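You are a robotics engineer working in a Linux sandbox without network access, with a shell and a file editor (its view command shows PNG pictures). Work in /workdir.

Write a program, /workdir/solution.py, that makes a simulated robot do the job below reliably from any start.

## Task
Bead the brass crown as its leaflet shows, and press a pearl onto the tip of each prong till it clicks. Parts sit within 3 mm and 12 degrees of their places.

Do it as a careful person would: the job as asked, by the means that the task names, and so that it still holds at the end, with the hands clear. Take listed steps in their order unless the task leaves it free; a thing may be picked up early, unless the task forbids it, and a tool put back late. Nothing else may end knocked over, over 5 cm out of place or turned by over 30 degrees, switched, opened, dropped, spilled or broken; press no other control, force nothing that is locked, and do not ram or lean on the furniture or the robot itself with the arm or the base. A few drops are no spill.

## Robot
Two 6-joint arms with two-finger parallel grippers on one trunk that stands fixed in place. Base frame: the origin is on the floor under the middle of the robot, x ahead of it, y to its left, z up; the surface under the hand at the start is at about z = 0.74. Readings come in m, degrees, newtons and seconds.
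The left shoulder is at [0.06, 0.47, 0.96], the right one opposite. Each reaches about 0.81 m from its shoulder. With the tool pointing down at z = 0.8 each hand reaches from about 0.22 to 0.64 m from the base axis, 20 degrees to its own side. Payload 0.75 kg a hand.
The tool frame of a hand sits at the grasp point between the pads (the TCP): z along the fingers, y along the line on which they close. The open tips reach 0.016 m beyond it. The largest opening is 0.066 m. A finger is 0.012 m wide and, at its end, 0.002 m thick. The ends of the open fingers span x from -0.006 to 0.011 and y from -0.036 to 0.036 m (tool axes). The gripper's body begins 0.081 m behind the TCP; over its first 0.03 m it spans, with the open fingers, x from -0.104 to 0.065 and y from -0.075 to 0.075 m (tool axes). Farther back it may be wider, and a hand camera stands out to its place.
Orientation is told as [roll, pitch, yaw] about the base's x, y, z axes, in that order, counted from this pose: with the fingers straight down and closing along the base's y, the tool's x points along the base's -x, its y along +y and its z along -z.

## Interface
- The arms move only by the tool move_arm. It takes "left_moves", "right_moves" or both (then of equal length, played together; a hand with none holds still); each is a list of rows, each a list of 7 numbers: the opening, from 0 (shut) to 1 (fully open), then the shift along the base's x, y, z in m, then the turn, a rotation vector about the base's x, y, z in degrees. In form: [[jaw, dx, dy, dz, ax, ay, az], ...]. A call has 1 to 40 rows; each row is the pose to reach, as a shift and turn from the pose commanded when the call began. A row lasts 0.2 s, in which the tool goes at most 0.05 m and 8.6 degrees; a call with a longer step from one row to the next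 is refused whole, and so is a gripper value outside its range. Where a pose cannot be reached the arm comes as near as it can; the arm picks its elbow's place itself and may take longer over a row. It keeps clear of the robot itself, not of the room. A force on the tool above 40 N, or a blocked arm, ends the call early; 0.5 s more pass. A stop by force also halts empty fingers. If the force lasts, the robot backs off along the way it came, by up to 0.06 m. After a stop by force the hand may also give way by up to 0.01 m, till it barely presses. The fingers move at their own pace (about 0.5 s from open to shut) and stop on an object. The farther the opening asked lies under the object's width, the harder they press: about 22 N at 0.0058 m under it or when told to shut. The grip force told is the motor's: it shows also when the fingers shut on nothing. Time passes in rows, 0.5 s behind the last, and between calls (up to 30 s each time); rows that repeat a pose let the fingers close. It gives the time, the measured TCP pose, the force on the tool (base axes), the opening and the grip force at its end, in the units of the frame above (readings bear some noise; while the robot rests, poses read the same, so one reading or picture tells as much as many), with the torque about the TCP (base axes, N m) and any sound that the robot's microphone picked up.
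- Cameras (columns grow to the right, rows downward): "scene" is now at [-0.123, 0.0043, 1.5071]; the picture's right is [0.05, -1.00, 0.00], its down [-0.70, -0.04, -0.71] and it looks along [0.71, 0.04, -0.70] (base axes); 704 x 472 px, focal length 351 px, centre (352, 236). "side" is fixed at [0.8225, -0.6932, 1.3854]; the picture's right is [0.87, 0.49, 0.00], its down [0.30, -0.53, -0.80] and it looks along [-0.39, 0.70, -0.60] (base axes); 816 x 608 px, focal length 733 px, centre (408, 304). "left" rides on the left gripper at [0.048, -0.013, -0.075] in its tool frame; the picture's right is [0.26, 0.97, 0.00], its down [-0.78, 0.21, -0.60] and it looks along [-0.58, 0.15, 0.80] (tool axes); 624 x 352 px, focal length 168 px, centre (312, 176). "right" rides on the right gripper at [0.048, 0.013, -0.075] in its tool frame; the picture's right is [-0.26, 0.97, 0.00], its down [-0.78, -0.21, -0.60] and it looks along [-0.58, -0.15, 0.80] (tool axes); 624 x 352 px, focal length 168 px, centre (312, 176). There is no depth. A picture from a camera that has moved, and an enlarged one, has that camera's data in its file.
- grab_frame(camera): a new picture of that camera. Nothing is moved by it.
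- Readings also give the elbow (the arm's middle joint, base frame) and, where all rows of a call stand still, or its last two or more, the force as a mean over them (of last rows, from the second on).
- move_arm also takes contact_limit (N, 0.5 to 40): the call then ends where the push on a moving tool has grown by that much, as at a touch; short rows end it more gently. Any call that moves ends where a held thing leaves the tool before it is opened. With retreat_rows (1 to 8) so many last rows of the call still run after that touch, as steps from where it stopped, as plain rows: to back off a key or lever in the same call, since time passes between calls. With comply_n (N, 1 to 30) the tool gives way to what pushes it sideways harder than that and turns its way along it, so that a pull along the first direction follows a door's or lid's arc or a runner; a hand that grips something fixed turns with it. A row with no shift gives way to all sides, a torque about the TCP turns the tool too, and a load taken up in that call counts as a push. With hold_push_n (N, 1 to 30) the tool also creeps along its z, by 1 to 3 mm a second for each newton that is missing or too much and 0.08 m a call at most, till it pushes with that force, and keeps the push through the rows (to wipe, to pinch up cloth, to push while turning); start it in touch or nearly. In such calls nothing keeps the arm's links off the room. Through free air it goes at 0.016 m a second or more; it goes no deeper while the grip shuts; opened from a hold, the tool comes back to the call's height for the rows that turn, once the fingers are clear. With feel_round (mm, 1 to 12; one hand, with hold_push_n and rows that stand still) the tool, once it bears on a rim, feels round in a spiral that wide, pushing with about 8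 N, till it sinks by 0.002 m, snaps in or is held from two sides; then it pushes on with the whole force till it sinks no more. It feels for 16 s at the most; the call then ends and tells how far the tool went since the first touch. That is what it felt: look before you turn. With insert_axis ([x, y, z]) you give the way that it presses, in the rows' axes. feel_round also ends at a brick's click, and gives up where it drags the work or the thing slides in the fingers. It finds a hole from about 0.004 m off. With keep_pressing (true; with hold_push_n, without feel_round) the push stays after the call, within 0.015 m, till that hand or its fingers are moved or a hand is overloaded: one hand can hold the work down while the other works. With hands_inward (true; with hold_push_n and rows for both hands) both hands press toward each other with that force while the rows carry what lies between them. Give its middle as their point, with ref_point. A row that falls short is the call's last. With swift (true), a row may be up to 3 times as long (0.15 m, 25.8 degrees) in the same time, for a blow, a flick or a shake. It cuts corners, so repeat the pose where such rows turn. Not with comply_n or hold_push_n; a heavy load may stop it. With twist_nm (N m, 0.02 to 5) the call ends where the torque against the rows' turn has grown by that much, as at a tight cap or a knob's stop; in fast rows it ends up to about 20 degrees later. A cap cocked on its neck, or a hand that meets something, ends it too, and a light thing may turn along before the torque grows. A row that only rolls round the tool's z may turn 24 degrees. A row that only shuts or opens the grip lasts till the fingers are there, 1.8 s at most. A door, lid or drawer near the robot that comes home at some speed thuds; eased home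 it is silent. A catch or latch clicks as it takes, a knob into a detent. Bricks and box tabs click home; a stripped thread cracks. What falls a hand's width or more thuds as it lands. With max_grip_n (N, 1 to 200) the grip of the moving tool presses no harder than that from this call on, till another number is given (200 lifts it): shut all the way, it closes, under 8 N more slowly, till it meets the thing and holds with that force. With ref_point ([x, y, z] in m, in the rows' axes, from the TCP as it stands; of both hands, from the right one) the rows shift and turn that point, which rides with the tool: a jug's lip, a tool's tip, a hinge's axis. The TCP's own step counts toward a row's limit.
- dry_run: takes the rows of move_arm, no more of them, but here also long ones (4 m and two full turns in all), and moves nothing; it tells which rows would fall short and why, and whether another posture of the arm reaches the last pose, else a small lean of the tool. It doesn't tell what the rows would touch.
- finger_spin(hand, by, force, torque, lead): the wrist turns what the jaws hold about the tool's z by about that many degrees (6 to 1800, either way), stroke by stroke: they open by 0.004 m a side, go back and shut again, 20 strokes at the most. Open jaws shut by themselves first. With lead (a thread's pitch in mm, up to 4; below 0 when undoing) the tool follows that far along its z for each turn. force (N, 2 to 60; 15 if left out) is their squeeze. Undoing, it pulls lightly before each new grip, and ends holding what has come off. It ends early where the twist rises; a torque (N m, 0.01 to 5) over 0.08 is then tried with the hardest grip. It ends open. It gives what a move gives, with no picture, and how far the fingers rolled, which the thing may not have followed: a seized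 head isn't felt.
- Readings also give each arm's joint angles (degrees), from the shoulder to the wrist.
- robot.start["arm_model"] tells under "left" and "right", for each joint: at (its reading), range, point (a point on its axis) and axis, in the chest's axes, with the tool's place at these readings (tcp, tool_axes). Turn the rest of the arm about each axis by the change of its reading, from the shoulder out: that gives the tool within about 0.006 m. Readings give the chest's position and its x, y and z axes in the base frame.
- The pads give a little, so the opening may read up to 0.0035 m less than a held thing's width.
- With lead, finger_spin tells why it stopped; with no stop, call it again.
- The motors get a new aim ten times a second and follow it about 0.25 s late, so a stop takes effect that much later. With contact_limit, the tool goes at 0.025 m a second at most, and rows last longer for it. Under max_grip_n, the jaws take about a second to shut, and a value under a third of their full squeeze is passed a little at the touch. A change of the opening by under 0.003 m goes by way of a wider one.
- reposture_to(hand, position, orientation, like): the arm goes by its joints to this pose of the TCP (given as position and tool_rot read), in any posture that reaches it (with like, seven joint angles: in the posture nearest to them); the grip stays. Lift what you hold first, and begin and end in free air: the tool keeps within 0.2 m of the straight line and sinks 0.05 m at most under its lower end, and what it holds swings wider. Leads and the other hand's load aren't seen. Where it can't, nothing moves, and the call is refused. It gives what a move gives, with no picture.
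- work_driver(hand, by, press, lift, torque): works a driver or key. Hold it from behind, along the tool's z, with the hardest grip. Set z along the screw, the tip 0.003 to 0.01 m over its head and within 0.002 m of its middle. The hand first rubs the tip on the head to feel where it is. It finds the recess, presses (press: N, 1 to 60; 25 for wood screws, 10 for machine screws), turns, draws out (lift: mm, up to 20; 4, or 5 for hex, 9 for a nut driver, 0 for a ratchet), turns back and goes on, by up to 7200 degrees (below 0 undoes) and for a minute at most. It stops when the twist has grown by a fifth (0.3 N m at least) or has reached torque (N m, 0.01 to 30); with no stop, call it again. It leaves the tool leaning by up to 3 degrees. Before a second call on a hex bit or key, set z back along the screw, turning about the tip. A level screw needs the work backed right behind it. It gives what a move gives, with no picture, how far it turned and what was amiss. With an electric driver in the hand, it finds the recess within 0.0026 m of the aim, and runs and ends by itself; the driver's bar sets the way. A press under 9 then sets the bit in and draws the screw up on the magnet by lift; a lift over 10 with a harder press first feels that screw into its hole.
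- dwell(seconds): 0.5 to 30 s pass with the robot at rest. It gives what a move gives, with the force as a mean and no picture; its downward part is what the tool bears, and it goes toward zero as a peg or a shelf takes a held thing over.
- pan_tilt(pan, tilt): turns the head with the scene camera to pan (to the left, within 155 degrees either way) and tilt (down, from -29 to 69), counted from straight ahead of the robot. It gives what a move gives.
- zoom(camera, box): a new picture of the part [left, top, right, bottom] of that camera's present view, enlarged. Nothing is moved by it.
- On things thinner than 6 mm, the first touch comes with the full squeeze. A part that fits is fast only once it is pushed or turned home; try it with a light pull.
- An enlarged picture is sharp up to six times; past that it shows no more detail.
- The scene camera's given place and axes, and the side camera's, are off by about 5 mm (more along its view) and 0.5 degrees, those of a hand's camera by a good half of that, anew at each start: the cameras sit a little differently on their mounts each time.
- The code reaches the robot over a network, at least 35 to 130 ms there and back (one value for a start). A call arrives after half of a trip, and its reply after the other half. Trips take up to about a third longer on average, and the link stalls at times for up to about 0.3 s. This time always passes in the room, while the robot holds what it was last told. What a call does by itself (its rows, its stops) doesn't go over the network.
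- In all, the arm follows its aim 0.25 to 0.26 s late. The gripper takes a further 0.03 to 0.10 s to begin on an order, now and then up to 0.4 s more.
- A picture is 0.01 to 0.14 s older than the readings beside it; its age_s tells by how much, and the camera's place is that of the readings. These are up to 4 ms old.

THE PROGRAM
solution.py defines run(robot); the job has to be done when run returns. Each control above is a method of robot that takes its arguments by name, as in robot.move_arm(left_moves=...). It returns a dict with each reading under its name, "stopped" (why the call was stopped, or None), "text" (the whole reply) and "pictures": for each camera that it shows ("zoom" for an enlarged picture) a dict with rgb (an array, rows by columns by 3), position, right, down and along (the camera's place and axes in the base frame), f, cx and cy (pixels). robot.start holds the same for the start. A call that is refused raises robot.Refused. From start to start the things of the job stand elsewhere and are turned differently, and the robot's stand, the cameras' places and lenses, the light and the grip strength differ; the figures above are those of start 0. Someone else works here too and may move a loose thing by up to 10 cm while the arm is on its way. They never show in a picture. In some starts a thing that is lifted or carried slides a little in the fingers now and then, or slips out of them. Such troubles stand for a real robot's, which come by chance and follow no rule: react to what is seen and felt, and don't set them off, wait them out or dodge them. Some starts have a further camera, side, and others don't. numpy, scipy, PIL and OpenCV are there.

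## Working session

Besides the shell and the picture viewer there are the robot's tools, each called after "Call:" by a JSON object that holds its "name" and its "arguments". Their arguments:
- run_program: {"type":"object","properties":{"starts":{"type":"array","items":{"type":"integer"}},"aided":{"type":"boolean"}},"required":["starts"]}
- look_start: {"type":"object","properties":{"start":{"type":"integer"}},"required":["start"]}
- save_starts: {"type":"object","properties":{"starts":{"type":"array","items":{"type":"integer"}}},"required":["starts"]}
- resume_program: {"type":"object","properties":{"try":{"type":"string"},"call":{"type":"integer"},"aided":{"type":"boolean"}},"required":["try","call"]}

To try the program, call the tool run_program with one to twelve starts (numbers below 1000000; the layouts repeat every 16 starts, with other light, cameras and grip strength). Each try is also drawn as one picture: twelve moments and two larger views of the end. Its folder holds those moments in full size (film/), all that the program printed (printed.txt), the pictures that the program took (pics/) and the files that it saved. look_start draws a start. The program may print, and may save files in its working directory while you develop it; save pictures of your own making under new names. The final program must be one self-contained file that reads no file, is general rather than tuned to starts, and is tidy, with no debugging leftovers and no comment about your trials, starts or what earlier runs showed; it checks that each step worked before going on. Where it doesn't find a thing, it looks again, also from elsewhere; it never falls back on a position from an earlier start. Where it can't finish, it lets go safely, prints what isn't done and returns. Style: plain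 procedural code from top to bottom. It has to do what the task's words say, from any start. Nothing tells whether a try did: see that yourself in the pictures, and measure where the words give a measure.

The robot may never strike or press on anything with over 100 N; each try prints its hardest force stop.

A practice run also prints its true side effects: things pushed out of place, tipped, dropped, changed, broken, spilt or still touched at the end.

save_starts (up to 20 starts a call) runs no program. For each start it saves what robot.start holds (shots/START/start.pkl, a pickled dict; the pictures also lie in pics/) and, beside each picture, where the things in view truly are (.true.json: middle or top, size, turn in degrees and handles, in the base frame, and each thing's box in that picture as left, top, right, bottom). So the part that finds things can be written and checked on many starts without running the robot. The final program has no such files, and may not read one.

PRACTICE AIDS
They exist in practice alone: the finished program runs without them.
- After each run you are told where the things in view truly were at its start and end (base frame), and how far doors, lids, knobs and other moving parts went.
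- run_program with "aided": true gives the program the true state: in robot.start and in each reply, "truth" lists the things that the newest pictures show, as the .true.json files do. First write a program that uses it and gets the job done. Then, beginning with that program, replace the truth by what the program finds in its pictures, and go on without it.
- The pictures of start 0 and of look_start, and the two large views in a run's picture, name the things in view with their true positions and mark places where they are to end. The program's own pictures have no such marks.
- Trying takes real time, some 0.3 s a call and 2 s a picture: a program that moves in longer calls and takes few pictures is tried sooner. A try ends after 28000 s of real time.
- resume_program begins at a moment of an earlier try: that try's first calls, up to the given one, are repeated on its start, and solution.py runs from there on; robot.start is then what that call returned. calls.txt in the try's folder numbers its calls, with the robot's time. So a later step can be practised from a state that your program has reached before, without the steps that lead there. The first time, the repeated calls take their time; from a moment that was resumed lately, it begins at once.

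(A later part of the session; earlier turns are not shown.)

```bash
cd /workdir && sed -n 1,420p solution.py
```

```text
"""Thread the crown's beads onto its prongs and press a pearl onto each tip.

Lengths are in metres and joint angles in degrees. A hand's "toe" is the point midway between
the lowest corners of its two fingertips.
"""
import itertools

import cv2
import numpy as np
from scipy.spatial.transform import Rotation

UP = np.array([0.0, 0.0, 1.0])
TABLE = 0.74
NO_WAY = {"cost": np.inf}

# The leaflet's steps: what goes onto which prong, counted from the robot's left
STEPS = (
    dict(enumerate(("blue", "green", "red", "green", "red", "green", "blue"))),
    {3: "red"},
    {3: "yellow"},
    dict.fromkeys(range(7), "pearl"),
)

# The arms and grippers
SIDES = {"left": 1, "right": -1}
TOOL_DOWN = np.diag([-1.0, 1.0, -1.0])
WRIST_TO_TOOL = np.array([[0.0, 0.0, 1.0], [0.0, 1.0, 0.0], [-1.0, 0.0, 0.0]])
JOINT_AXES = (2, 1, 1, 0, 1, 0)
LINKS = np.array([[0, 0, 0], [0.05955, 0, 0.3], [0.3, 0, 0], [0, 0, 0], [0, 0, 0], [0.19974, 0, 0]])
JOINT_LOW = np.array([-170, -100, 6, -170, -100, -170])
JOINT_HIGH = np.array([170, 67, 174, 170, 120, 170])
JOINT_DOUBT = np.array([0.9, 0.7, 0.9, 2.3, 1.5, 1.3])
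MAP_DOUBT = np.array([0.007, 0.007, 0.002])
STIFFNESS = np.array([43, 265, 227, 10.4, 37, 10.4])
STOP_SCATTER = np.array([0.08, 0.08, 0.15, 0.2, 0.13])
LEAST_STEP = np.array([0.2, 0.2, 0.4, 0.25, 0.15])
FULL_GAP = 0.066
TOE = np.array([0.0071, 0.0, 0.0159])
FINGER = np.array([[-0.2, 1.5, 0.4], [0, 0, 0], [-9.8, 0, 0], [8.2, 18.4, -39.6], [-28.5, 5.3, -40],
                   [12, 5.3, -40]]) / 1000
FINGER_EDGES = (((0, 0.012, 0.014), (0, 0.0053, 0.008)), ((0, 0.0082, 0.01), (0.0016, 0.0184, 0.028)),
                ((-0.0098, -0.0285, -0.035), (0.0015, 0.0065, 0.01)))
BODY_EDGES = ((0.02, 0.075, -0.091), (0.02, 0.075, -0.12), (-0.04, 0.075, -0.091), (0.04, 0.03, -0.087),
              (0.058, 0.03, -0.087), (0.058, 0.03, -0.115), (-0.111, 0.03, -0.09))
CROWN_TILTS = (34, 38, 42, 46)
TABLE_TILTS = (4, 10, 16, 22, 28, 34, 40, 46)
LIGHT_GRIP, FULL_GRIP = 14, 200

# The crown, in its own axes: x away from the tall prong, z up from the tops of the cups
CUP_HEIGHT = 0.042
RING = 0.076
PRONG_ANGLES = np.radians(180 + 27 * np.arange(-3, 4))
CUPS = RING * np.c_[np.cos(PRONG_ANGLES), np.sin(PRONG_ANGLES), np.zeros(7)]
PRONG_LENGTHS = np.array([23, 23, 27, 53, 27, 23, 23]) / 1000
LAST_SLIDE = 0.005
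STAND_RADIUS, STAND_HEIGHT = 0.097, 0.024

# The trays, in their own axes, and the millimetre grid on which the table is mapped
TRAY_HALF = np.array([0.08, 0.1, 0])
TRAY_FLOOR, TRAY_RIM = 0.006, 0.012
TRAY_PINS = {
    "left": [(x, y, 0) for x in (-0.045, 0, 0.045) for y in (-0.0675, -0.0225, 0.0225, 0.0675)],
    "right": [(0.025 if k % 2 == 0 else -0.025, 0.0225 * k, 0) for k in range(-3, 4)],
}
GRID_X, GRID_Y = np.arange(0.4, 0.8, 0.001), np.arange(-0.6, 0.6, 0.001)

# The parts: their radius at heights above their underside, in millimetres
ROUND_BEAD = ([0, 0.3, 0.9, 1.85, 3.1, 4.6, 6.15, 7.7, 9.25, 10.8, 12.3, 13.55, 14.5, 15.1, 15.4],
              [2.8, 4.06, 5.56, 6.57, 7.19, 7.61, 7.83, 7.88, 7.83, 7.61, 7.19, 6.57, 5.56, 4.06, 2.8])
BIG_BEAD = ([0, 0.39, 1.17, 2.33, 3.9, 5.88, 7.8, 9.73, 11.66, 13.58, 15.56, 17.13, 18.29, 19.07, 19.46],
            [3.79, 5.04, 6.59, 7.77, 8.57, 9.09, 9.33, 9.38, 9.33, 9.09, 8.57, 7.77, 6.59, 5.04, 3.79])
PROFILES = {
    "blue": ROUND_BEAD,
    "green": ROUND_BEAD,
    "purple": ROUND_BEAD,
    "red": BIG_BEAD,
    "orange": BIG_BEAD,
    "yellow": ([0, 0.22, 0.67, 1.35, 2.25, 3.37, 4.5, 5.6, 6.7, 7.83, 8.95, 9.85, 10.53, 10.98, 11.2],
               [4.3, 5.1, 6.12, 7.0, 7.68, 8.16, 8.38, 8.42, 8.38, 8.16, 7.68, 7.0, 6.12, 5.1, 4.3]),
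    "pearl": ([0, 0.92, 2.05, 3.35, 4.78, 6.27, 7.76, 9.2, 10.55, 11.72, 12.68, 13.39, 13.83, 13.98],
              [3.98, 5.14, 6.12, 6.86, 7.31, 7.49, 7.37, 6.96, 6.29, 5.34, 4.21, 2.9, 1.48, 0]),
}


# ---------------------------------------------------------------- geometry

def unit(v):
    return v / np.linalg.norm(v, axis=-1, keepdims=True)


def turn(axis, angle):
    """Rotation by an angle in radians about coordinate axis 0, 1 or 2."""
    i, j = (axis + 1) % 3, (axis + 2) % 3
    matrix = np.eye(3)
    matrix[i, i] = matrix[j, j] = np.cos(angle)
    matrix[j, i] = np.sin(angle)
    matrix[i, j] = -matrix[j, i]
    return matrix


def yaw_of(axes):
    return np.arctan2(axes[1, 0], axes[0, 0])


def spin(vector):
    return Rotation.from_rotvec(vector).as_matrix()


def spin_between(start, end):
    return Rotation.from_matrix(end @ start.T).as_rotvec()


def leaning(heading, tilt):
    """Axes of a hand that points down, leaning by tilt toward a compass heading."""
    return turn(2, np.radians(heading)) @ turn(1, -np.radians(tilt)) @ TOOL_DOWN


def shoulder(arm):
    return np.array([0.06, 0.47 * arm["side"], 0.96])


def bearing(arm, point):
    offset = point - shoulder(arm)
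    return np.degrees(np.arctan2(offset[1], offset[0]))


def chain(arm, joints):
    """TCP position, tool axes and Jacobian (per degree) in a posture."""
    signs = np.where(np.array(JOINT_AXES) == 1, 1, -arm["side"])
    angles = np.radians(signs * joints - [0, 0, 90, 0, 0, 0])
    point, axes, pivots, hinges = shoulder(arm), np.eye(3), [], []
    for axis, sign, angle, link in zip(JOINT_AXES, signs, angles, LINKS):
        pivots.append(point)
        hinges.append(sign * axes[:, axis])
        axes = axes @ turn(axis, angle)
        point = point + axes @ link
    jacobian = np.hstack([np.cross(hinges, point - np.array(pivots)), hinges]).T
    return point, axes @ WRIST_TO_TOOL, np.radians(jacobian)


def hand_pose(arm, joints):
    """Where the toe is, and the hand's axes, after calibration."""
    point, axes, _ = chain(arm, joints + arm["bias"])
    return point + arm["shift"] + axes @ arm["toe"], axes


def posture(arm, toe, axes):
    """Joint angles that give the hand this pose, or None where it is out of reach or too near the trunk."""
    wrist = toe - arm["shift"] - axes @ (arm["toe"] + LINKS[5, 0] * UP) - shoulder(arm)
    out, span = np.hypot(*wrist[:2]), np.linalg.norm(wrist)
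    upper, fore = np.linalg.norm(LINKS[1]), LINKS[2, 0]
    if wrist[0] < 0.125 or not 0.15 < span < upper + fore - 0.008:
        return None
    rise = np.arctan2(wrist[2], out) + np.arccos((upper**2 + span**2 - fore**2) / (2 * upper * span))
    lift = np.arctan2(LINKS[1, 2], LINKS[1, 0]) - rise
    droop = -np.arctan2(wrist[2] - upper * np.sin(rise), out - upper * np.cos(rise))
    swing = np.arctan2(wrist[1], wrist[0])
    rest = (turn(2, swing) @ turn(1, droop)).T @ axes @ WRIST_TO_TOOL.T
    roll = (np.arctan2(rest[1, 0], -rest[2, 0]) + np.pi / 2) % np.pi - np.pi / 2
    rest = turn(0, -roll) @ rest
    pitch = np.arctan2(-rest[2, 0], rest[0, 0])
    twirl = np.arctan2(-rest[1, 2], rest[1, 1])
    side = arm["side"]
    joints = np.degrees([-side * swing, lift, droop - lift + np.pi / 2, -side * roll, pitch, -side * twirl])
    joints -= arm["bias"]
    return joints if np.all((joints > JOINT_LOW) & (joints < JOINT_HIGH)) else None


def posture_near(arm, joints, toe, axes):
    """The posture next to the given one that brings the toe to a point, about in these axes."""
    weights = np.array([1000, 1000, 1000, 60, 60, 60])
    start = joints
    for _ in range(8):
        now, now_axes = hand_pose(arm, joints)
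        error = np.r_[toe - now, spin_between(now_axes, axes)] * weights
        rows = np.vstack([chain(arm, joints + arm["bias"])[2] * weights[:, None], 0.06 * np.eye(6)])
        joints = joints + np.linalg.lstsq(rows, np.r_[error, 0.06 * (start - joints)], rcond=None)[0]
    return joints


def toe_of(arm):
    return hand_pose(arm, arm["now"])[0]


def shifted(arm, joints, shift):
    toe, axes = hand_pose(arm, joints)
    return posture_near(arm, joints, toe + shift, axes)


# ---------------------------------------------------------------- moving the soft arms

def read_pose(reply, name):
    axes = Rotation.from_euler("xyz", reply[name + "_tool_rot"], degrees=True).as_matrix()
    return np.array(reply[name + "_position"]), axes @ TOOL_DOWN


def take_readings(cell, reply):
    """Store a reply's readings; the coarse joint angles are sharpened by the finer pose."""
    weights = np.r_[[12000] * 3, [1150] * 3]
    for name, arm in cell["arms"].items():
        if name + "_position" not in reply:
            continue
        joints = np.delete(reply[name + "_joint angles"], 2)
        point, axes = read_pose(reply, name)
        now, now_axes, jacobian = chain(arm, joints)
        error = np.r_[point - now, spin_between(now_axes, axes)] * weights
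        rows = np.vstack([jacobian * weights[:, None], 33 * np.eye(6)])
        arm["now"] = joints + np.linalg.lstsq(rows, np.r_[error, np.zeros(6)], rcond=None)[0]
        arm["gap"] = reply[name + "_finger_gap"]
    cell["heard"] += " " + str(reply.get("heard") or "")


def lead(arm, joints, way):
    """How far a command must lie off a posture to bear the weight and beat friction one way."""
    point, _, jacobian = chain(arm, joints)
    far = (np.hypot(*(point - shoulder(arm))[:2]) - 0.35) / 0.33
    sag = -np.degrees(jacobian[2]) * [0, 0, 1.17, 1.5, 1.5, 0] + [0, 0.5 + 0.85 * far, 0, 0, 0, 0]
    band = np.array([0.17, 0.5 + 0.5 * far, 0.4, 0.3, 0.2, 0.25])
    return band * way - sag


def anchor(cell, arm, joints):
    """Go to a posture by the joints, so that the arm's command is known exactly again."""
    aim = joints + lead(arm, joints, 0)
    point, axes, _ = chain(arm, aim)
    angles = Rotation.from_matrix(axes @ TOOL_DOWN).as_euler("xyz", degrees=True)
    try:
        take_readings(cell, cell["robot"].reposture_to(
            hand=arm["name"], position=point.tolist(), orientation=angles.tolist(),
            like=np.insert(aim, 2, 0).tolist()))
        arm["aim"] = aim
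    except cell["robot"].Refused:
        arm["aim"] = arm["now"] + lead(arm, arm["now"], 0)


def rows_between(arm, start, end, pace, turning):
    """How many rows lie between two postures, at so many metres and radians to a row."""
    (a, a_axes, _), (b, b_axes, _) = chain(arm, start), chain(arm, end)
    return max(np.linalg.norm(b - a) / pace, np.linalg.norm(spin_between(a_axes, b_axes)) / turning)


def play(cell, arm, aims, jaw=None):
    """Send joint commands as rows. Tells whether all of them were played."""
    arm["jaw"] = arm["jaw"] if jaw is None else jaw
    aims = [aim for a, b in zip([arm["aim"]] + aims, aims)
            for aim in np.linspace(a, b, int(rows_between(arm, a, b, 0.04, 0.12)) + 2)[1:]]
    for first in range(0, len(aims), 40):
        start, start_axes, _ = chain(arm, arm["aim"])
        rows = []
        for aim in aims[first:first + 40]:
            point, axes, _ = chain(arm, aim)
            rows.append(np.r_[arm["jaw"], point - start, np.degrees(spin_between(start_axes, axes))].tolist())
        reply = cell["robot"].move_arm(**{arm["name"] + "_moves": rows})
        take_readings(cell, reply)
        arm["aim"] = aim
        if reply["stopped"] or "out of reach" in reply["text"]:
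            anchor(cell, arm, arm["now"])
            return False
    if abs(arm["now"][3] - arm["aim"][3]) > 2.5 + 25 / max(abs(arm["now"][4]), 2):
        anchor(cell, arm, arm["now"])
    return True


def stretch(arm, start, end, pace):
    """Postures along a smooth joint move, about one pace of the hand apart."""
    length = max(rows_between(arm, start, end, pace, 0.08), np.abs(end - start).max() / 9, abs(end[0] - start[0]) / 2.4)
    steps = np.linspace(0, 1, int(1.15 * length) + 3)
    steps = np.sin(np.pi / 2 * steps)**2
    path = start + np.outer(steps, end - start)
    # The forearm and the hand don't turn against each other while the wrist is straight.
    bent = np.minimum(np.abs(path[1:, 4]), np.abs(path[:-1, 4])).clip(0.01, 8)**2
    bent = np.r_[0, np.cumsum(bent * np.diff(steps))]
    late = (bent / bent[-1] - steps) * (end[3] - start[3])
    return path + np.outer(late, [0, 0, 0, 1, 0, -1])


def move(cell, arm, goals, jaw=None, pace=0.025):
    """Lead the measured joints through these postures."""
    aims, start = [], arm["now"]
    for goal in goals:
        way = np.sign(goal - start) * (np.abs(goal - start) > 0.02)
        aims += [joints + lead(arm, joints, way) for joints in stretch(arm, start, goal, pace)]
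        start = goal
    return play(cell, arm, aims, jaw)


def glide(cell, arm, shift, pace):
    """Shift the hand along a straight line, one pace to a row."""
    count = int(np.linalg.norm(shift) / pace) + 1
    path = [shifted(arm, arm["now"], shift * min(k / count, 1)) for k in range(count + 2)]
    way = np.sign(path[-1] - path[0]) * (np.abs(path[-1] - path[0]) > 0.02)
    return play(cell, arm, [joints + lead(arm, joints, way) for joints in path])


def sway(cell, arm, pose, pivot, leans, force):
    """Lean the hand from a pose about a point, by one rotation vector after the other, while it presses down."""
    joints, aims = arm["now"], []
    for turned in map(spin, leans):
        goal = pivot + turned @ (pose[0] - pivot), turned @ pose[1]
        if posture(arm, *goal) is not None:
            step = posture_near(arm, joints, *goal) - joints
            joints = joints + step
            push = np.degrees(np.degrees(chain(arm, joints)[2][2]) * force / STIFFNESS)
            aims.append(joints + lead(arm, joints, np.sign(step) * (np.abs(step) > 0.02)) - push)
    return play(cell, arm, aims)


def set_jaw(cell, arm, jaw, rows=3):
    """Open or shut the fingers while every joint rests in the middle of its friction."""
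    return play(cell, arm, [arm["now"] + lead(arm, arm["now"], 0)] * rows, jaw)


def limit_grip(cell, arm, newtons):
    rows = {arm["name"] + "_moves": [[arm["jaw"], 0, 0, 0, 0, 0, 0]]}
    take_readings(cell, cell["robot"].move_arm(max_grip_n=newtons, **rows))


def nudge(arm, error, measure):
    """The joint step that best removes an error of the toe, given how joints stick and scatter."""
    jacobian = chain(arm, arm["now"] + arm["bias"])[2][:, :5]
    effect = np.vstack([measure @ jacobian[:3], 14 * jacobian[3:]])
    wanted = np.r_[measure @ error, np.zeros(3)]
    best, best_cost = np.zeros(5), wanted @ wanted
    for used in itertools.product((False, True), repeat=5):
        used = np.array(used)
        if not used.any():
            continue
        step = np.zeros(5)
        step[used] = np.linalg.lstsq(effect[:, used], wanted, rcond=None)[0]
        real = np.sign(step) * np.maximum(np.abs(step), LEAST_STEP)
        cost = np.sum((effect @ real - wanted)**2) + np.sum((effect * STOP_SCATTER * used)**2)
        if cost < best_cost:
            best, best_cost = step, cost
    if not best.any():
        best = np.linalg.lstsq(effect, wanted, rcond=None)[0]
    return np.r_[best, 0]


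def settle(cell, arm, toe, directions, slack, tries=8):
    """Nudge the toe to a point till it is within the slack along each of three directions."""
    measure = directions / np.array(slack)[:, None]
    for attempt in range(tries + 1):
        error = toe - hand_pose(arm, arm["now"])[0]
        if np.abs(measure @ error).max() <= 1:
            return True
        if attempt == tries or not move(cell, arm, [arm["now"] + nudge(arm, error, measure)]):
            return False


def hand_directions(arm):
    """Rows: level and ahead of the hand, level and along its closing line, and up."""
    across = unit(hand_pose(arm, arm["now"])[1][:, 1] * [1, 1, 0])
    return np.array([np.cross(across, UP), across, UP])


# ---------------------------------------------------------------- pictures

def picture_axes(picture):
    u, _, v = np.linalg.svd(np.array([picture["right"], picture["down"], picture["along"]]).T)
    return u @ v


def camera(cell, name):
    """The calibrated pose and the lens of a camera as it stands now."""
    if name == "scene":
        return dict(cell["head"])
    arm = cell["arms"][name]
    toe, axes = hand_pose(arm, arm["now"])
    return dict(arm["optics"], eye=toe + axes @ (arm["eye"] - arm["toe"]), axes=axes @ arm["lens"])


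def project(view, points):
    local = (points - view["eye"]) @ view["axes"]
    return view["f"] * local[..., :2] / np.maximum(local[..., 2:], 1e-3) + view["centre"]


def pixels_per_mm(view, points):
    return view["f"] / np.maximum((points - view["eye"]) @ view["axes"][:, 2], 1e-3) / 1000


def onto_level(view, pixels, height):
    """Where the rays through these pixels meet a level plane."""
    flat = (pixels - view["centre"]) / view["f"]
    rays = np.concatenate([flat, np.ones_like(flat[..., :1])], axis=-1) @ view["axes"].T
    return view["eye"] + rays * (height - view["eye"][2]) / np.minimum(rays[..., 2:], -1e-3)


def snap(cell, name, points, margin):
    """An enlarged picture that shows these points with a margin around them."""
    whole = camera(cell, name)
    points = np.reshape(points, (-1, 3))
    pixels, pad = project(whole, points), 1000 * margin * pixels_per_mm(whole, points)[:, None]
    low, high, size = (pixels - pad).min(0), (pixels + pad).max(0), 2 * whole["centre"]
    span = size * np.clip(((high - low) / size).max(), 1 / 6, 1)
    low = np.clip((low + high - span) / 2, 0, size - span)
    reply = cell["robot"].zoom(camera=name, box=np.r_[low, low + span].tolist())
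    take_readings(cell, reply)
    picture = reply["pictures"]["zoom"]
    view = dict(camera(cell, name), rgb=picture["rgb"], f=picture["f"],
                centre=np.array([picture["cx"], picture["cy"]]))
    return prepared(view)


def ramp(values, low, high):
    return np.clip((values - low) / (high - low), 0, 1)


def prepared(view):
    """Add a smoothed picture, and maps of how much each pixel looks like each colour."""
    smooth = cv2.GaussianBlur(view["rgb"].astype(np.float32), (0, 0), 0.7)
    hue, sat, val = cv2.split(cv2.cvtColor(smooth / 255, cv2.COLOR_RGB2HSV))

    def tint(middle, half, soft):
        return ramp(-np.abs((hue - middle + 180) % 360 - 180), -half - soft, -half)

    glare = ramp(val, 0.93, 0.99)
    view["smooth"] = smooth
    view["hidden"] = np.zeros(hue.shape, np.float32)
    view["maps"] = {
        "brass": np.maximum(tint(49, 13, 6) * ramp(sat + 0.25 * ramp(val, 0.9, 1), 0.27, 0.42),
```

```bash
cd /workdir && cat t73.py && python3 t73.py 080 081; ls runs/081_start125; ls runs/081_start125/pics | tail -12; ls runs/081_start125/film
```

```text
import glob,cv2,numpy as np,sys,json
R=sorted([d for p in sys.argv[1:] for d in glob.glob(f'runs/{p}*')],key=lambda d:int(d.split('start')[1]))
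A=[];B=[]
for d in R:
    Z=sorted(glob.glob(d+'/pics/*_zoom.png'),key=lambda p:int(p.split('/')[-1].split('_')[0]))
    im=cv2.imread(Z[-4]);h,w=im.shape[:2]
    im=cv2.resize(im[:,(w-h)//2-10:(w+h)//2+10],(340,326),interpolation=cv2.INTER_AREA);cv2.putText(im,d.split('start')[1],(4,20),0,.7,(0,0,255),2);A.append(im)
    F=sorted(glob.glob(d+'/film/*'))
    if d==R[0]: print([f.split('/')[-1] for f in F])
    im=np.hstack([cv2.resize(cv2.imread(z),(240,160),interpolation=cv2.INTER_AREA) for z in Z[-3:]]);cv2.putText(im,d.split('start')[1],(4,20),0,.7,(0,0,255),2);B.append(im)
def grid(L,n):
    L=L+[0*L[0]]*(-len(L)%n);return np.vstack([np.hstack(L[i:i+n]) for i in range(0,len(L),n)])
cv2.imwrite('pics/ends_crown.png',grid(A,4));cv2.imwrite('pics/ends_table.png',grid(B,2))
['00_0s.png', '01_54s.png', '02_105s.png', '03_177s.png', '04_277s.png', '05_438s.png', '06_613s.png', '07_880s.png', '08_1087s.png', '09_1345s.png', '10_1572s.png', '11_1877s.png']
calls.txt
film
film.png
pics
printed.txt
solution.py
546_zoom.json
546_zoom.png
549_zoom.json
549_zoom.png
555_zoom.json
555_zoom.png
556_zoom.json
556_zoom.png
557_zoom.json
557_zoom.png
558_zoom.json
558_zoom.png
00_0s.png
01_42s.png
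02_71s.png
03_114s.png
04_148s.png
05_213s.png
06_264s.png
07_376s.png
08_478s.png
09_661s.png
10_774s.png
11_900s.png
```

View /workdir/pics/ends_crown.png

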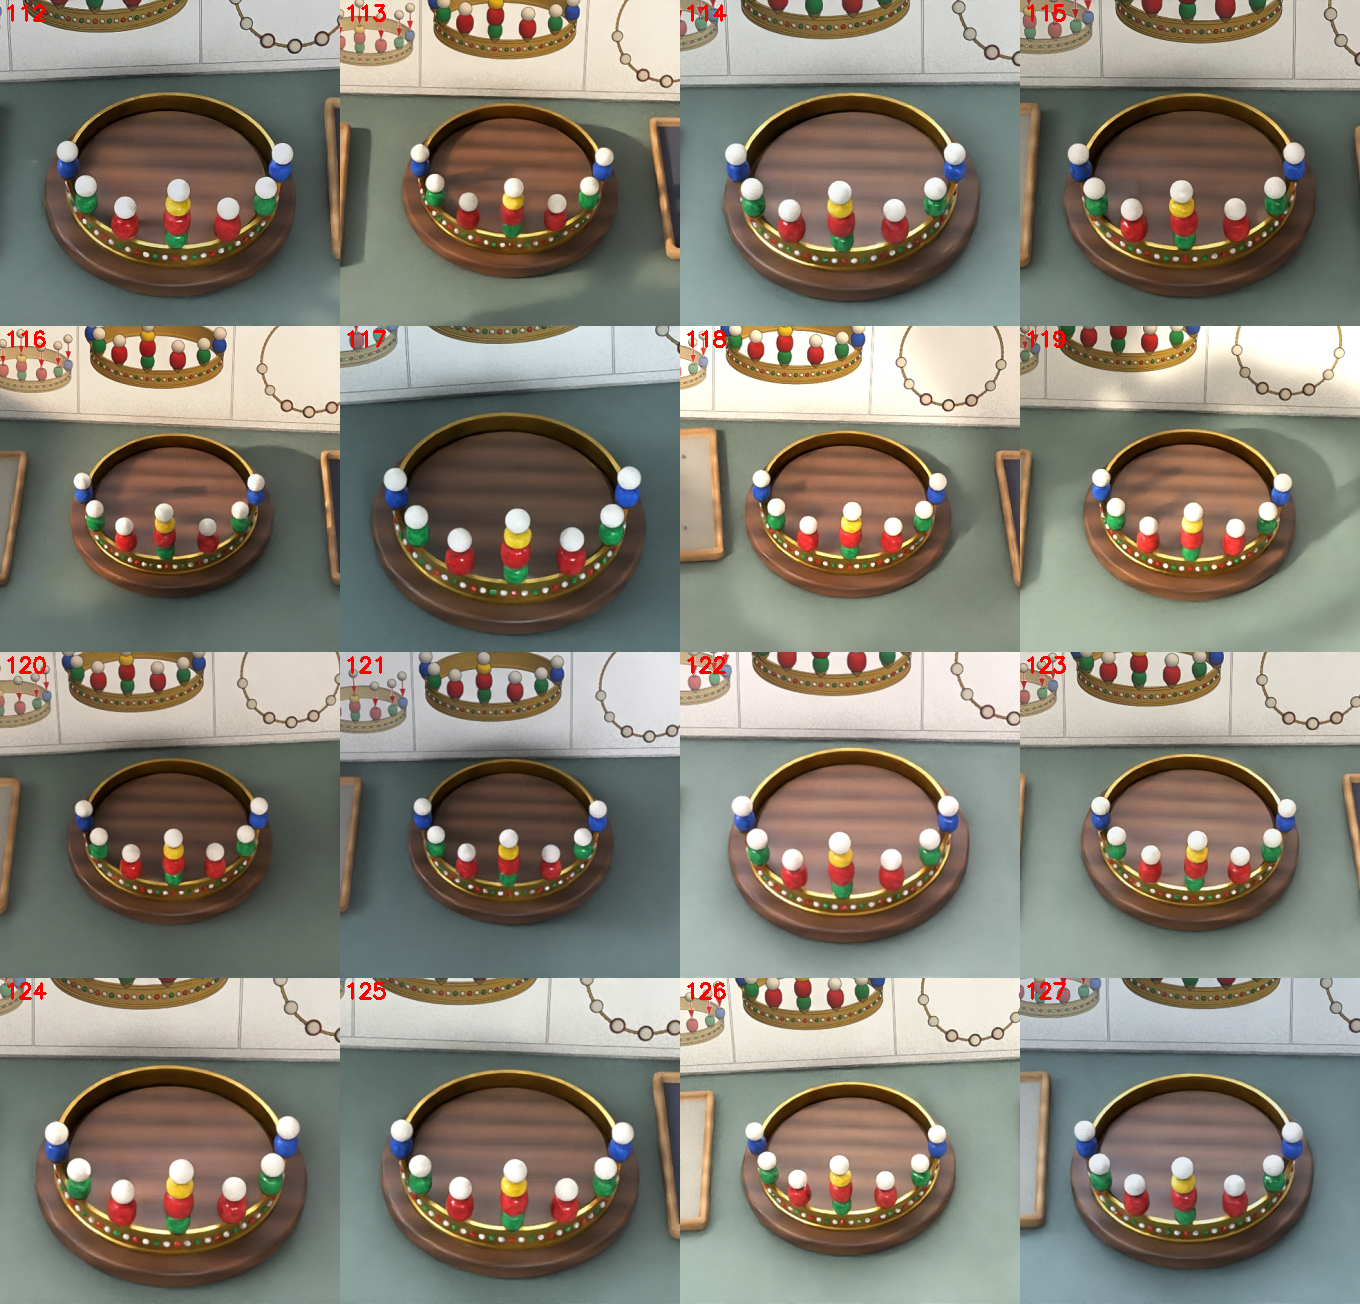

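View /workdir/runs/081_start125/film.png

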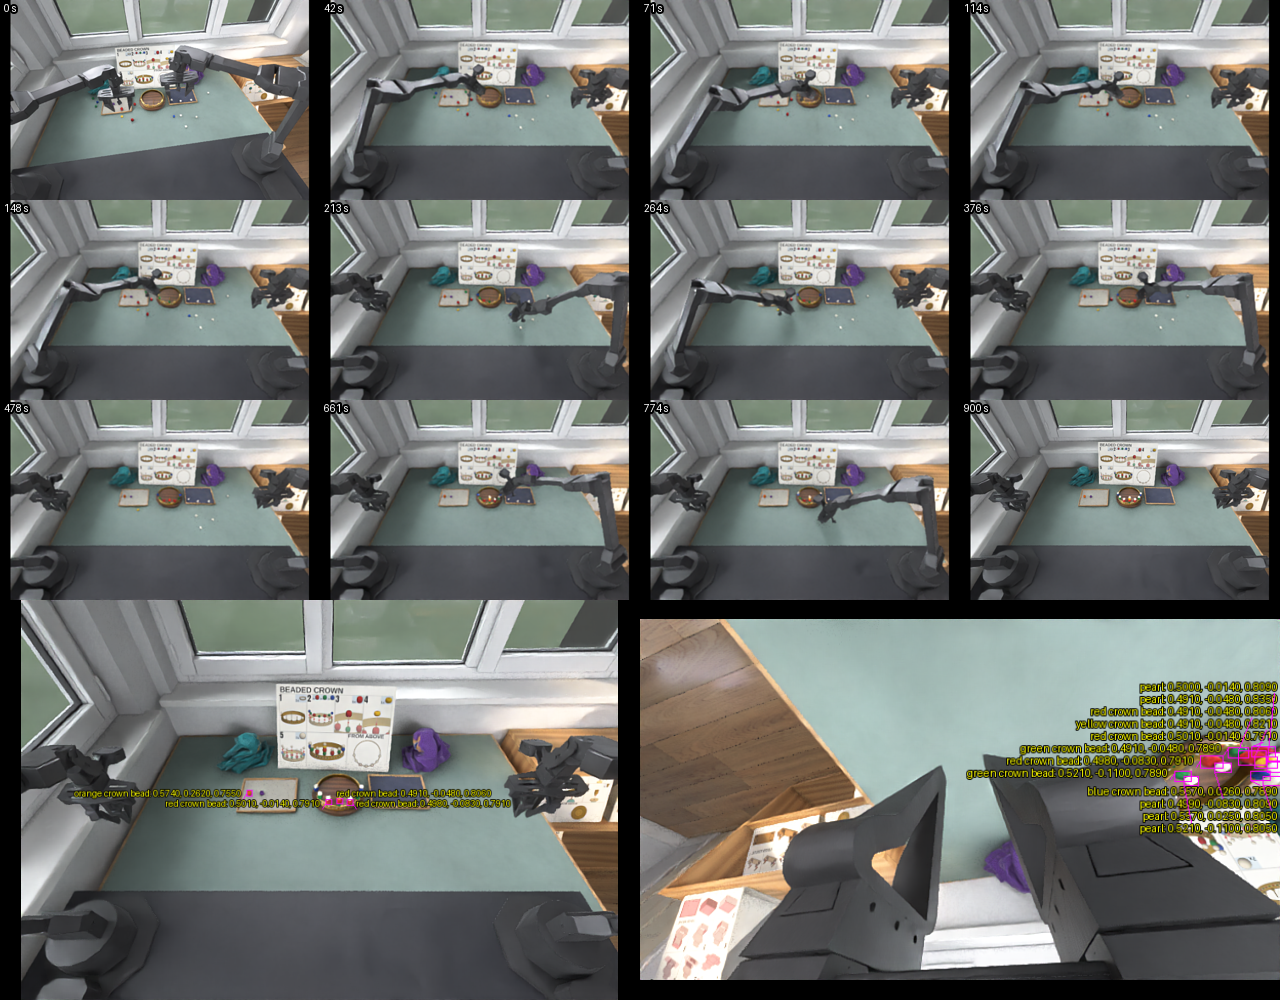

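```bash
cd /workdir && cmp solution.py runs/081_start125/solution.py && echo same; cp solution.py final_v10.py
```

```text
same
```

View /workdir/pics/ends_table.png

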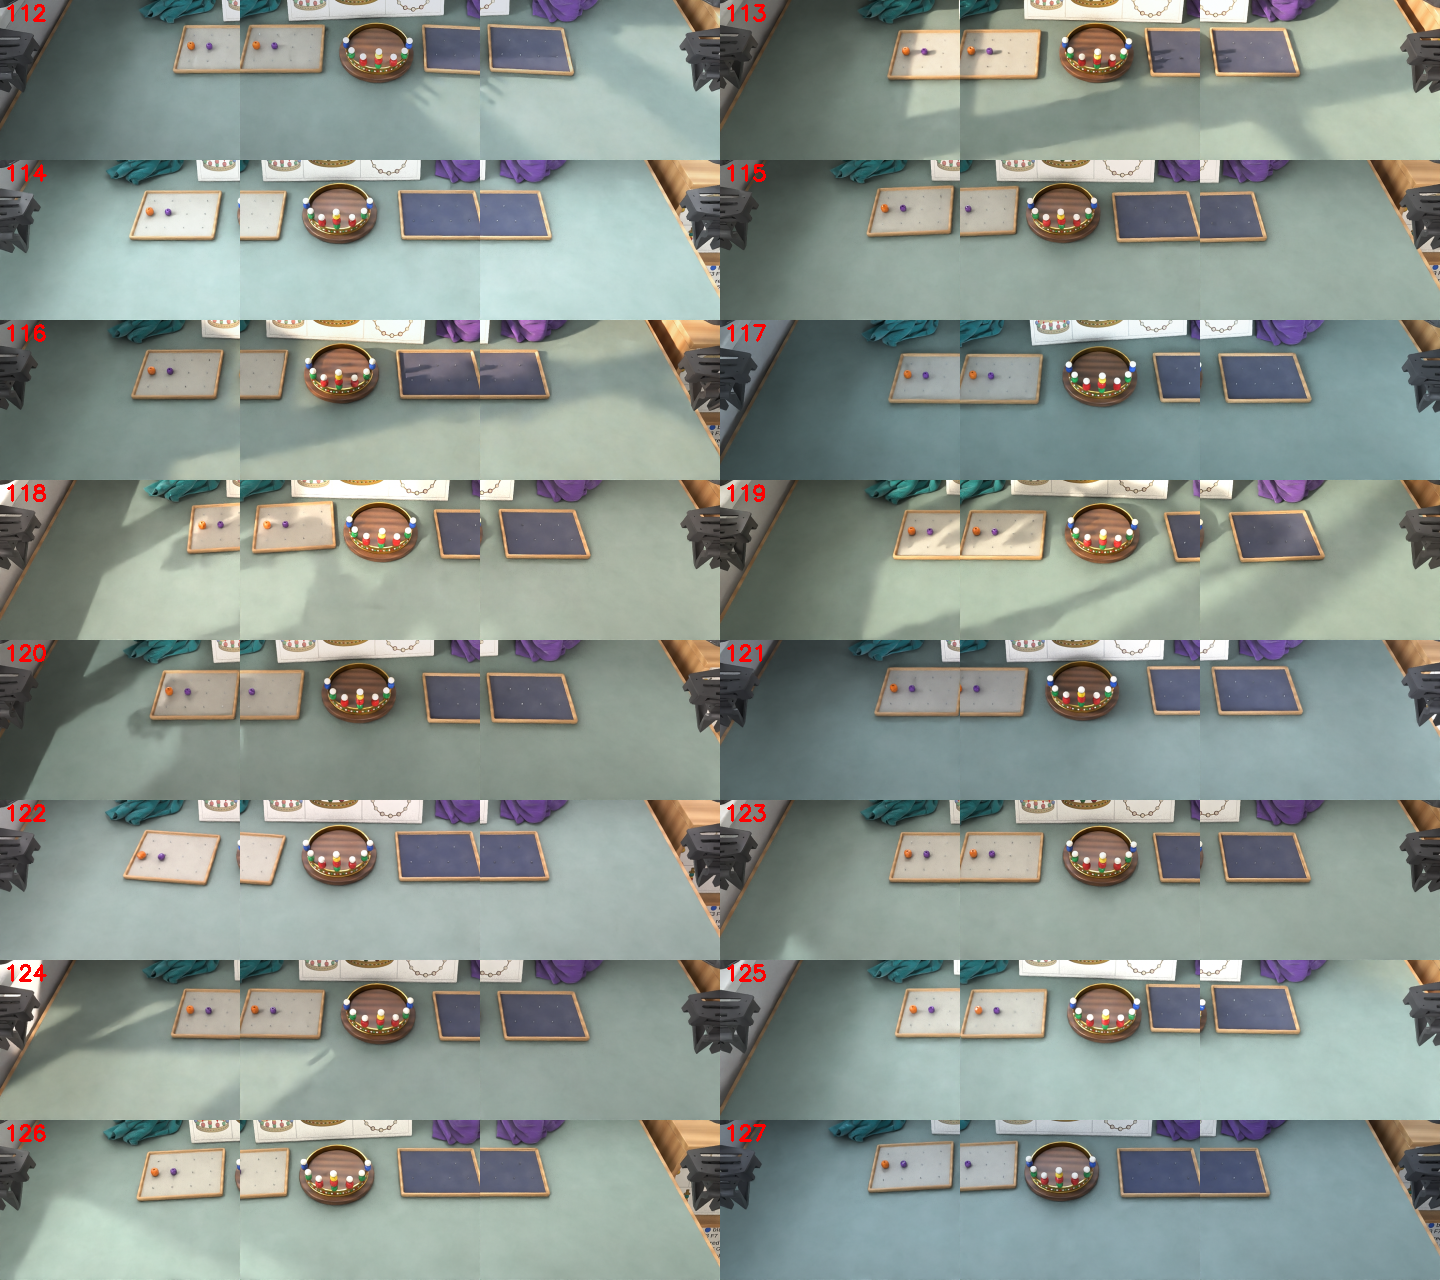

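```bash
cd /workdir && head -c 1500 runs/081_start125/calls.txt; echo; echo ----; for d in runs/080_* runs/081_*; do echo "$d dwell=$(grep -c dwell $d/calls.txt) repost=$(grep -c reposture $d/calls.txt) thud=$(grep -ci thud $d/calls.txt) slip=$(grep -ci 'slip\|left the\|leaves' $d/calls.txt) click=$(grep -ci click $d/calls.txt) stop=$(grep -ci 'stop' $d/calls.txt) grip=$(grep -c max_grip $d/calls.txt) | $(cat $d/printed.txt | tr '\n' ' ')"; done
```

```text
1 1.7 s reposture_to
2 1.8 s zoom
3 6.1 s move_arm
4 7.8 s reposture_to
5 7.9 s zoom
6 12.4 s move_arm
7 13.6 s pan_tilt
8 13.6 s grab_frame
9 13.7 s zoom
10 14.7 s zoom
11 15.7 s zoom
12 15.9 s zoom
13 16.1 s zoom
14 30.4 s move_arm
15 30.5 s zoom
16 35.8 s move_arm
17 41.6 s move_arm
18 41.7 s zoom
19 48.8 s move_arm
20 48.8 s zoom
21 50.1 s move_arm
22 50.2 s zoom
23 52.4 s move_arm
24 52.4 s zoom
25 56.4 s move_arm
26 57.5 s move_arm
27 58.7 s move_arm
28 59.9 s move_arm
29 61.3 s move_arm
30 63.0 s move_arm
31 70.6 s move_arm
32 70.7 s zoom
33 72.3 s move_arm
34 73.5 s move_arm
35 74.6 s move_arm
36 75.8 s move_arm
37 77.0 s move_arm
38 78.1 s move_arm
39 78.2 s zoom
40 80.3 s move_arm
41 80.3 s zoom
42 84.4 s move_arm
43 85.8 s move_arm
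44 87.8 s move_arm
45 95.9 s move_arm
46 96.0 s zoom
47 97.5 s move_arm
48 97.6 s zoom
49 101.3 s move_arm
50 101.4 s zoom
51 103.6 s move_arm
52 103.7 s zoom
53 105.0 s move_arm
54 106.3 s move_arm
55 108.1 s move_arm
56 114.1 s move_arm
57 114.2 s zoom
58 115.6 s move_arm
59 116.8 s move_arm
60 118.0 s move_arm
61 118.1 s zoom
62 120.4 s move_arm
63 120.4 s zoom
64 122.5 s move_arm
65 123.9 s move_arm
66 125.9 s move_arm
67 132.6 s move_arm
68 132.6 s zoom
69 135.0 s move_arm
70 135.1 s zoom
71 136.6 s move_arm
72 138.0 s move_arm
73 139.8 s move_arm
74 145.6 s move_arm
75 145.7 s zoom
76 147.1 s move_arm
77 148.3 s move_arm
78 148.3 s zoom
79 150.4 s move_arm
80 150.5 s zoom
81 152.8 s move_arm
82 154.1 s move_arm
83 156.1 s move_arm

----
runs/080_start112 dwell=64 repost=2 thud=0 slip=0 click=0 stop=0 grip=0 | The crown is beaded and every pearl is pressed home. 
runs/080_start113 dwell=0 repost=2 thud=0 slip=0 click=0 stop=0 grip=0 | The crown is beaded and every pearl is pressed home. 
runs/080_start114 dwell=0 repost=2 thud=0 slip=0 click=0 stop=0 grip=0 | The crown is beaded and every pearl is pressed home. 
runs/080_start115 dwell=0 repost=2 thud=0 slip=0 click=0 stop=0 grip=0 | The crown is beaded and every pearl is pressed home. 
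runs/080_start116 dwell=0 repost=2 thud=0 slip=0 click=0 stop=0 grip=0 | The crown is beaded and every pearl is pressed home. 
runs/080_start117 dwell=85 repost=2 thud=0 slip=0 click=0 stop=0 grip=0 | The crown is beaded and every pearl is pressed home. 
runs/080_start118 dwell=0 repost=2 thud=0 slip=0 click=0 stop=0 grip=0 | The crown is beaded and every pearl is pressed home. 
runs/080_start119 dwell=0 repost=2 thud=0 slip=0 click=0 stop=0 grip=0 | The crown is beaded and every pearl is pressed home. 
runs/081_start120 dwell=0 repost=2 thud=0 slip=0 click=0 stop=0 grip=0 | The crown is beaded and every pearl is pressed home. 
runs/081_start121 dwell=0 repost=2 thud=0 slip=0 click=0 stop=0 grip=0 | The crown is beaded and every pearl is pressed home. 
runs/081_start122 dwell=26 repost=2 thud=0 slip=0 click=0 stop=0 grip=0 | The crown is beaded and every pearl is pressed home. 
runs/081_start123 dwell=0 repost=2 thud=0 slip=0 click=0 stop=0 grip=0 | The crown is beaded and every pearl is pressed home. 
runs/081_start124 dwell=0 repost=2 thud=0 slip=0 click=0 stop=0 grip=0 | The crown is beaded and every pearl is pressed home. 
runs/081_start125 dwell=0 repost=2 thud=0 slip=0 click=0 stop=0 grip=0 | The crown is beaded and every pearl is pressed home. 
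runs/081_start126 dwell=24 repost=2 thud=0 slip=0 click=0 stop=0 grip=0 | The crown is beaded and every pearl is pressed home. 
runs/081_start127 dwell=22 repost=2 thud=0 slip=0 click=0 stop=0 grip=0 | The crown is beaded and every pearl is pressed home. 
```

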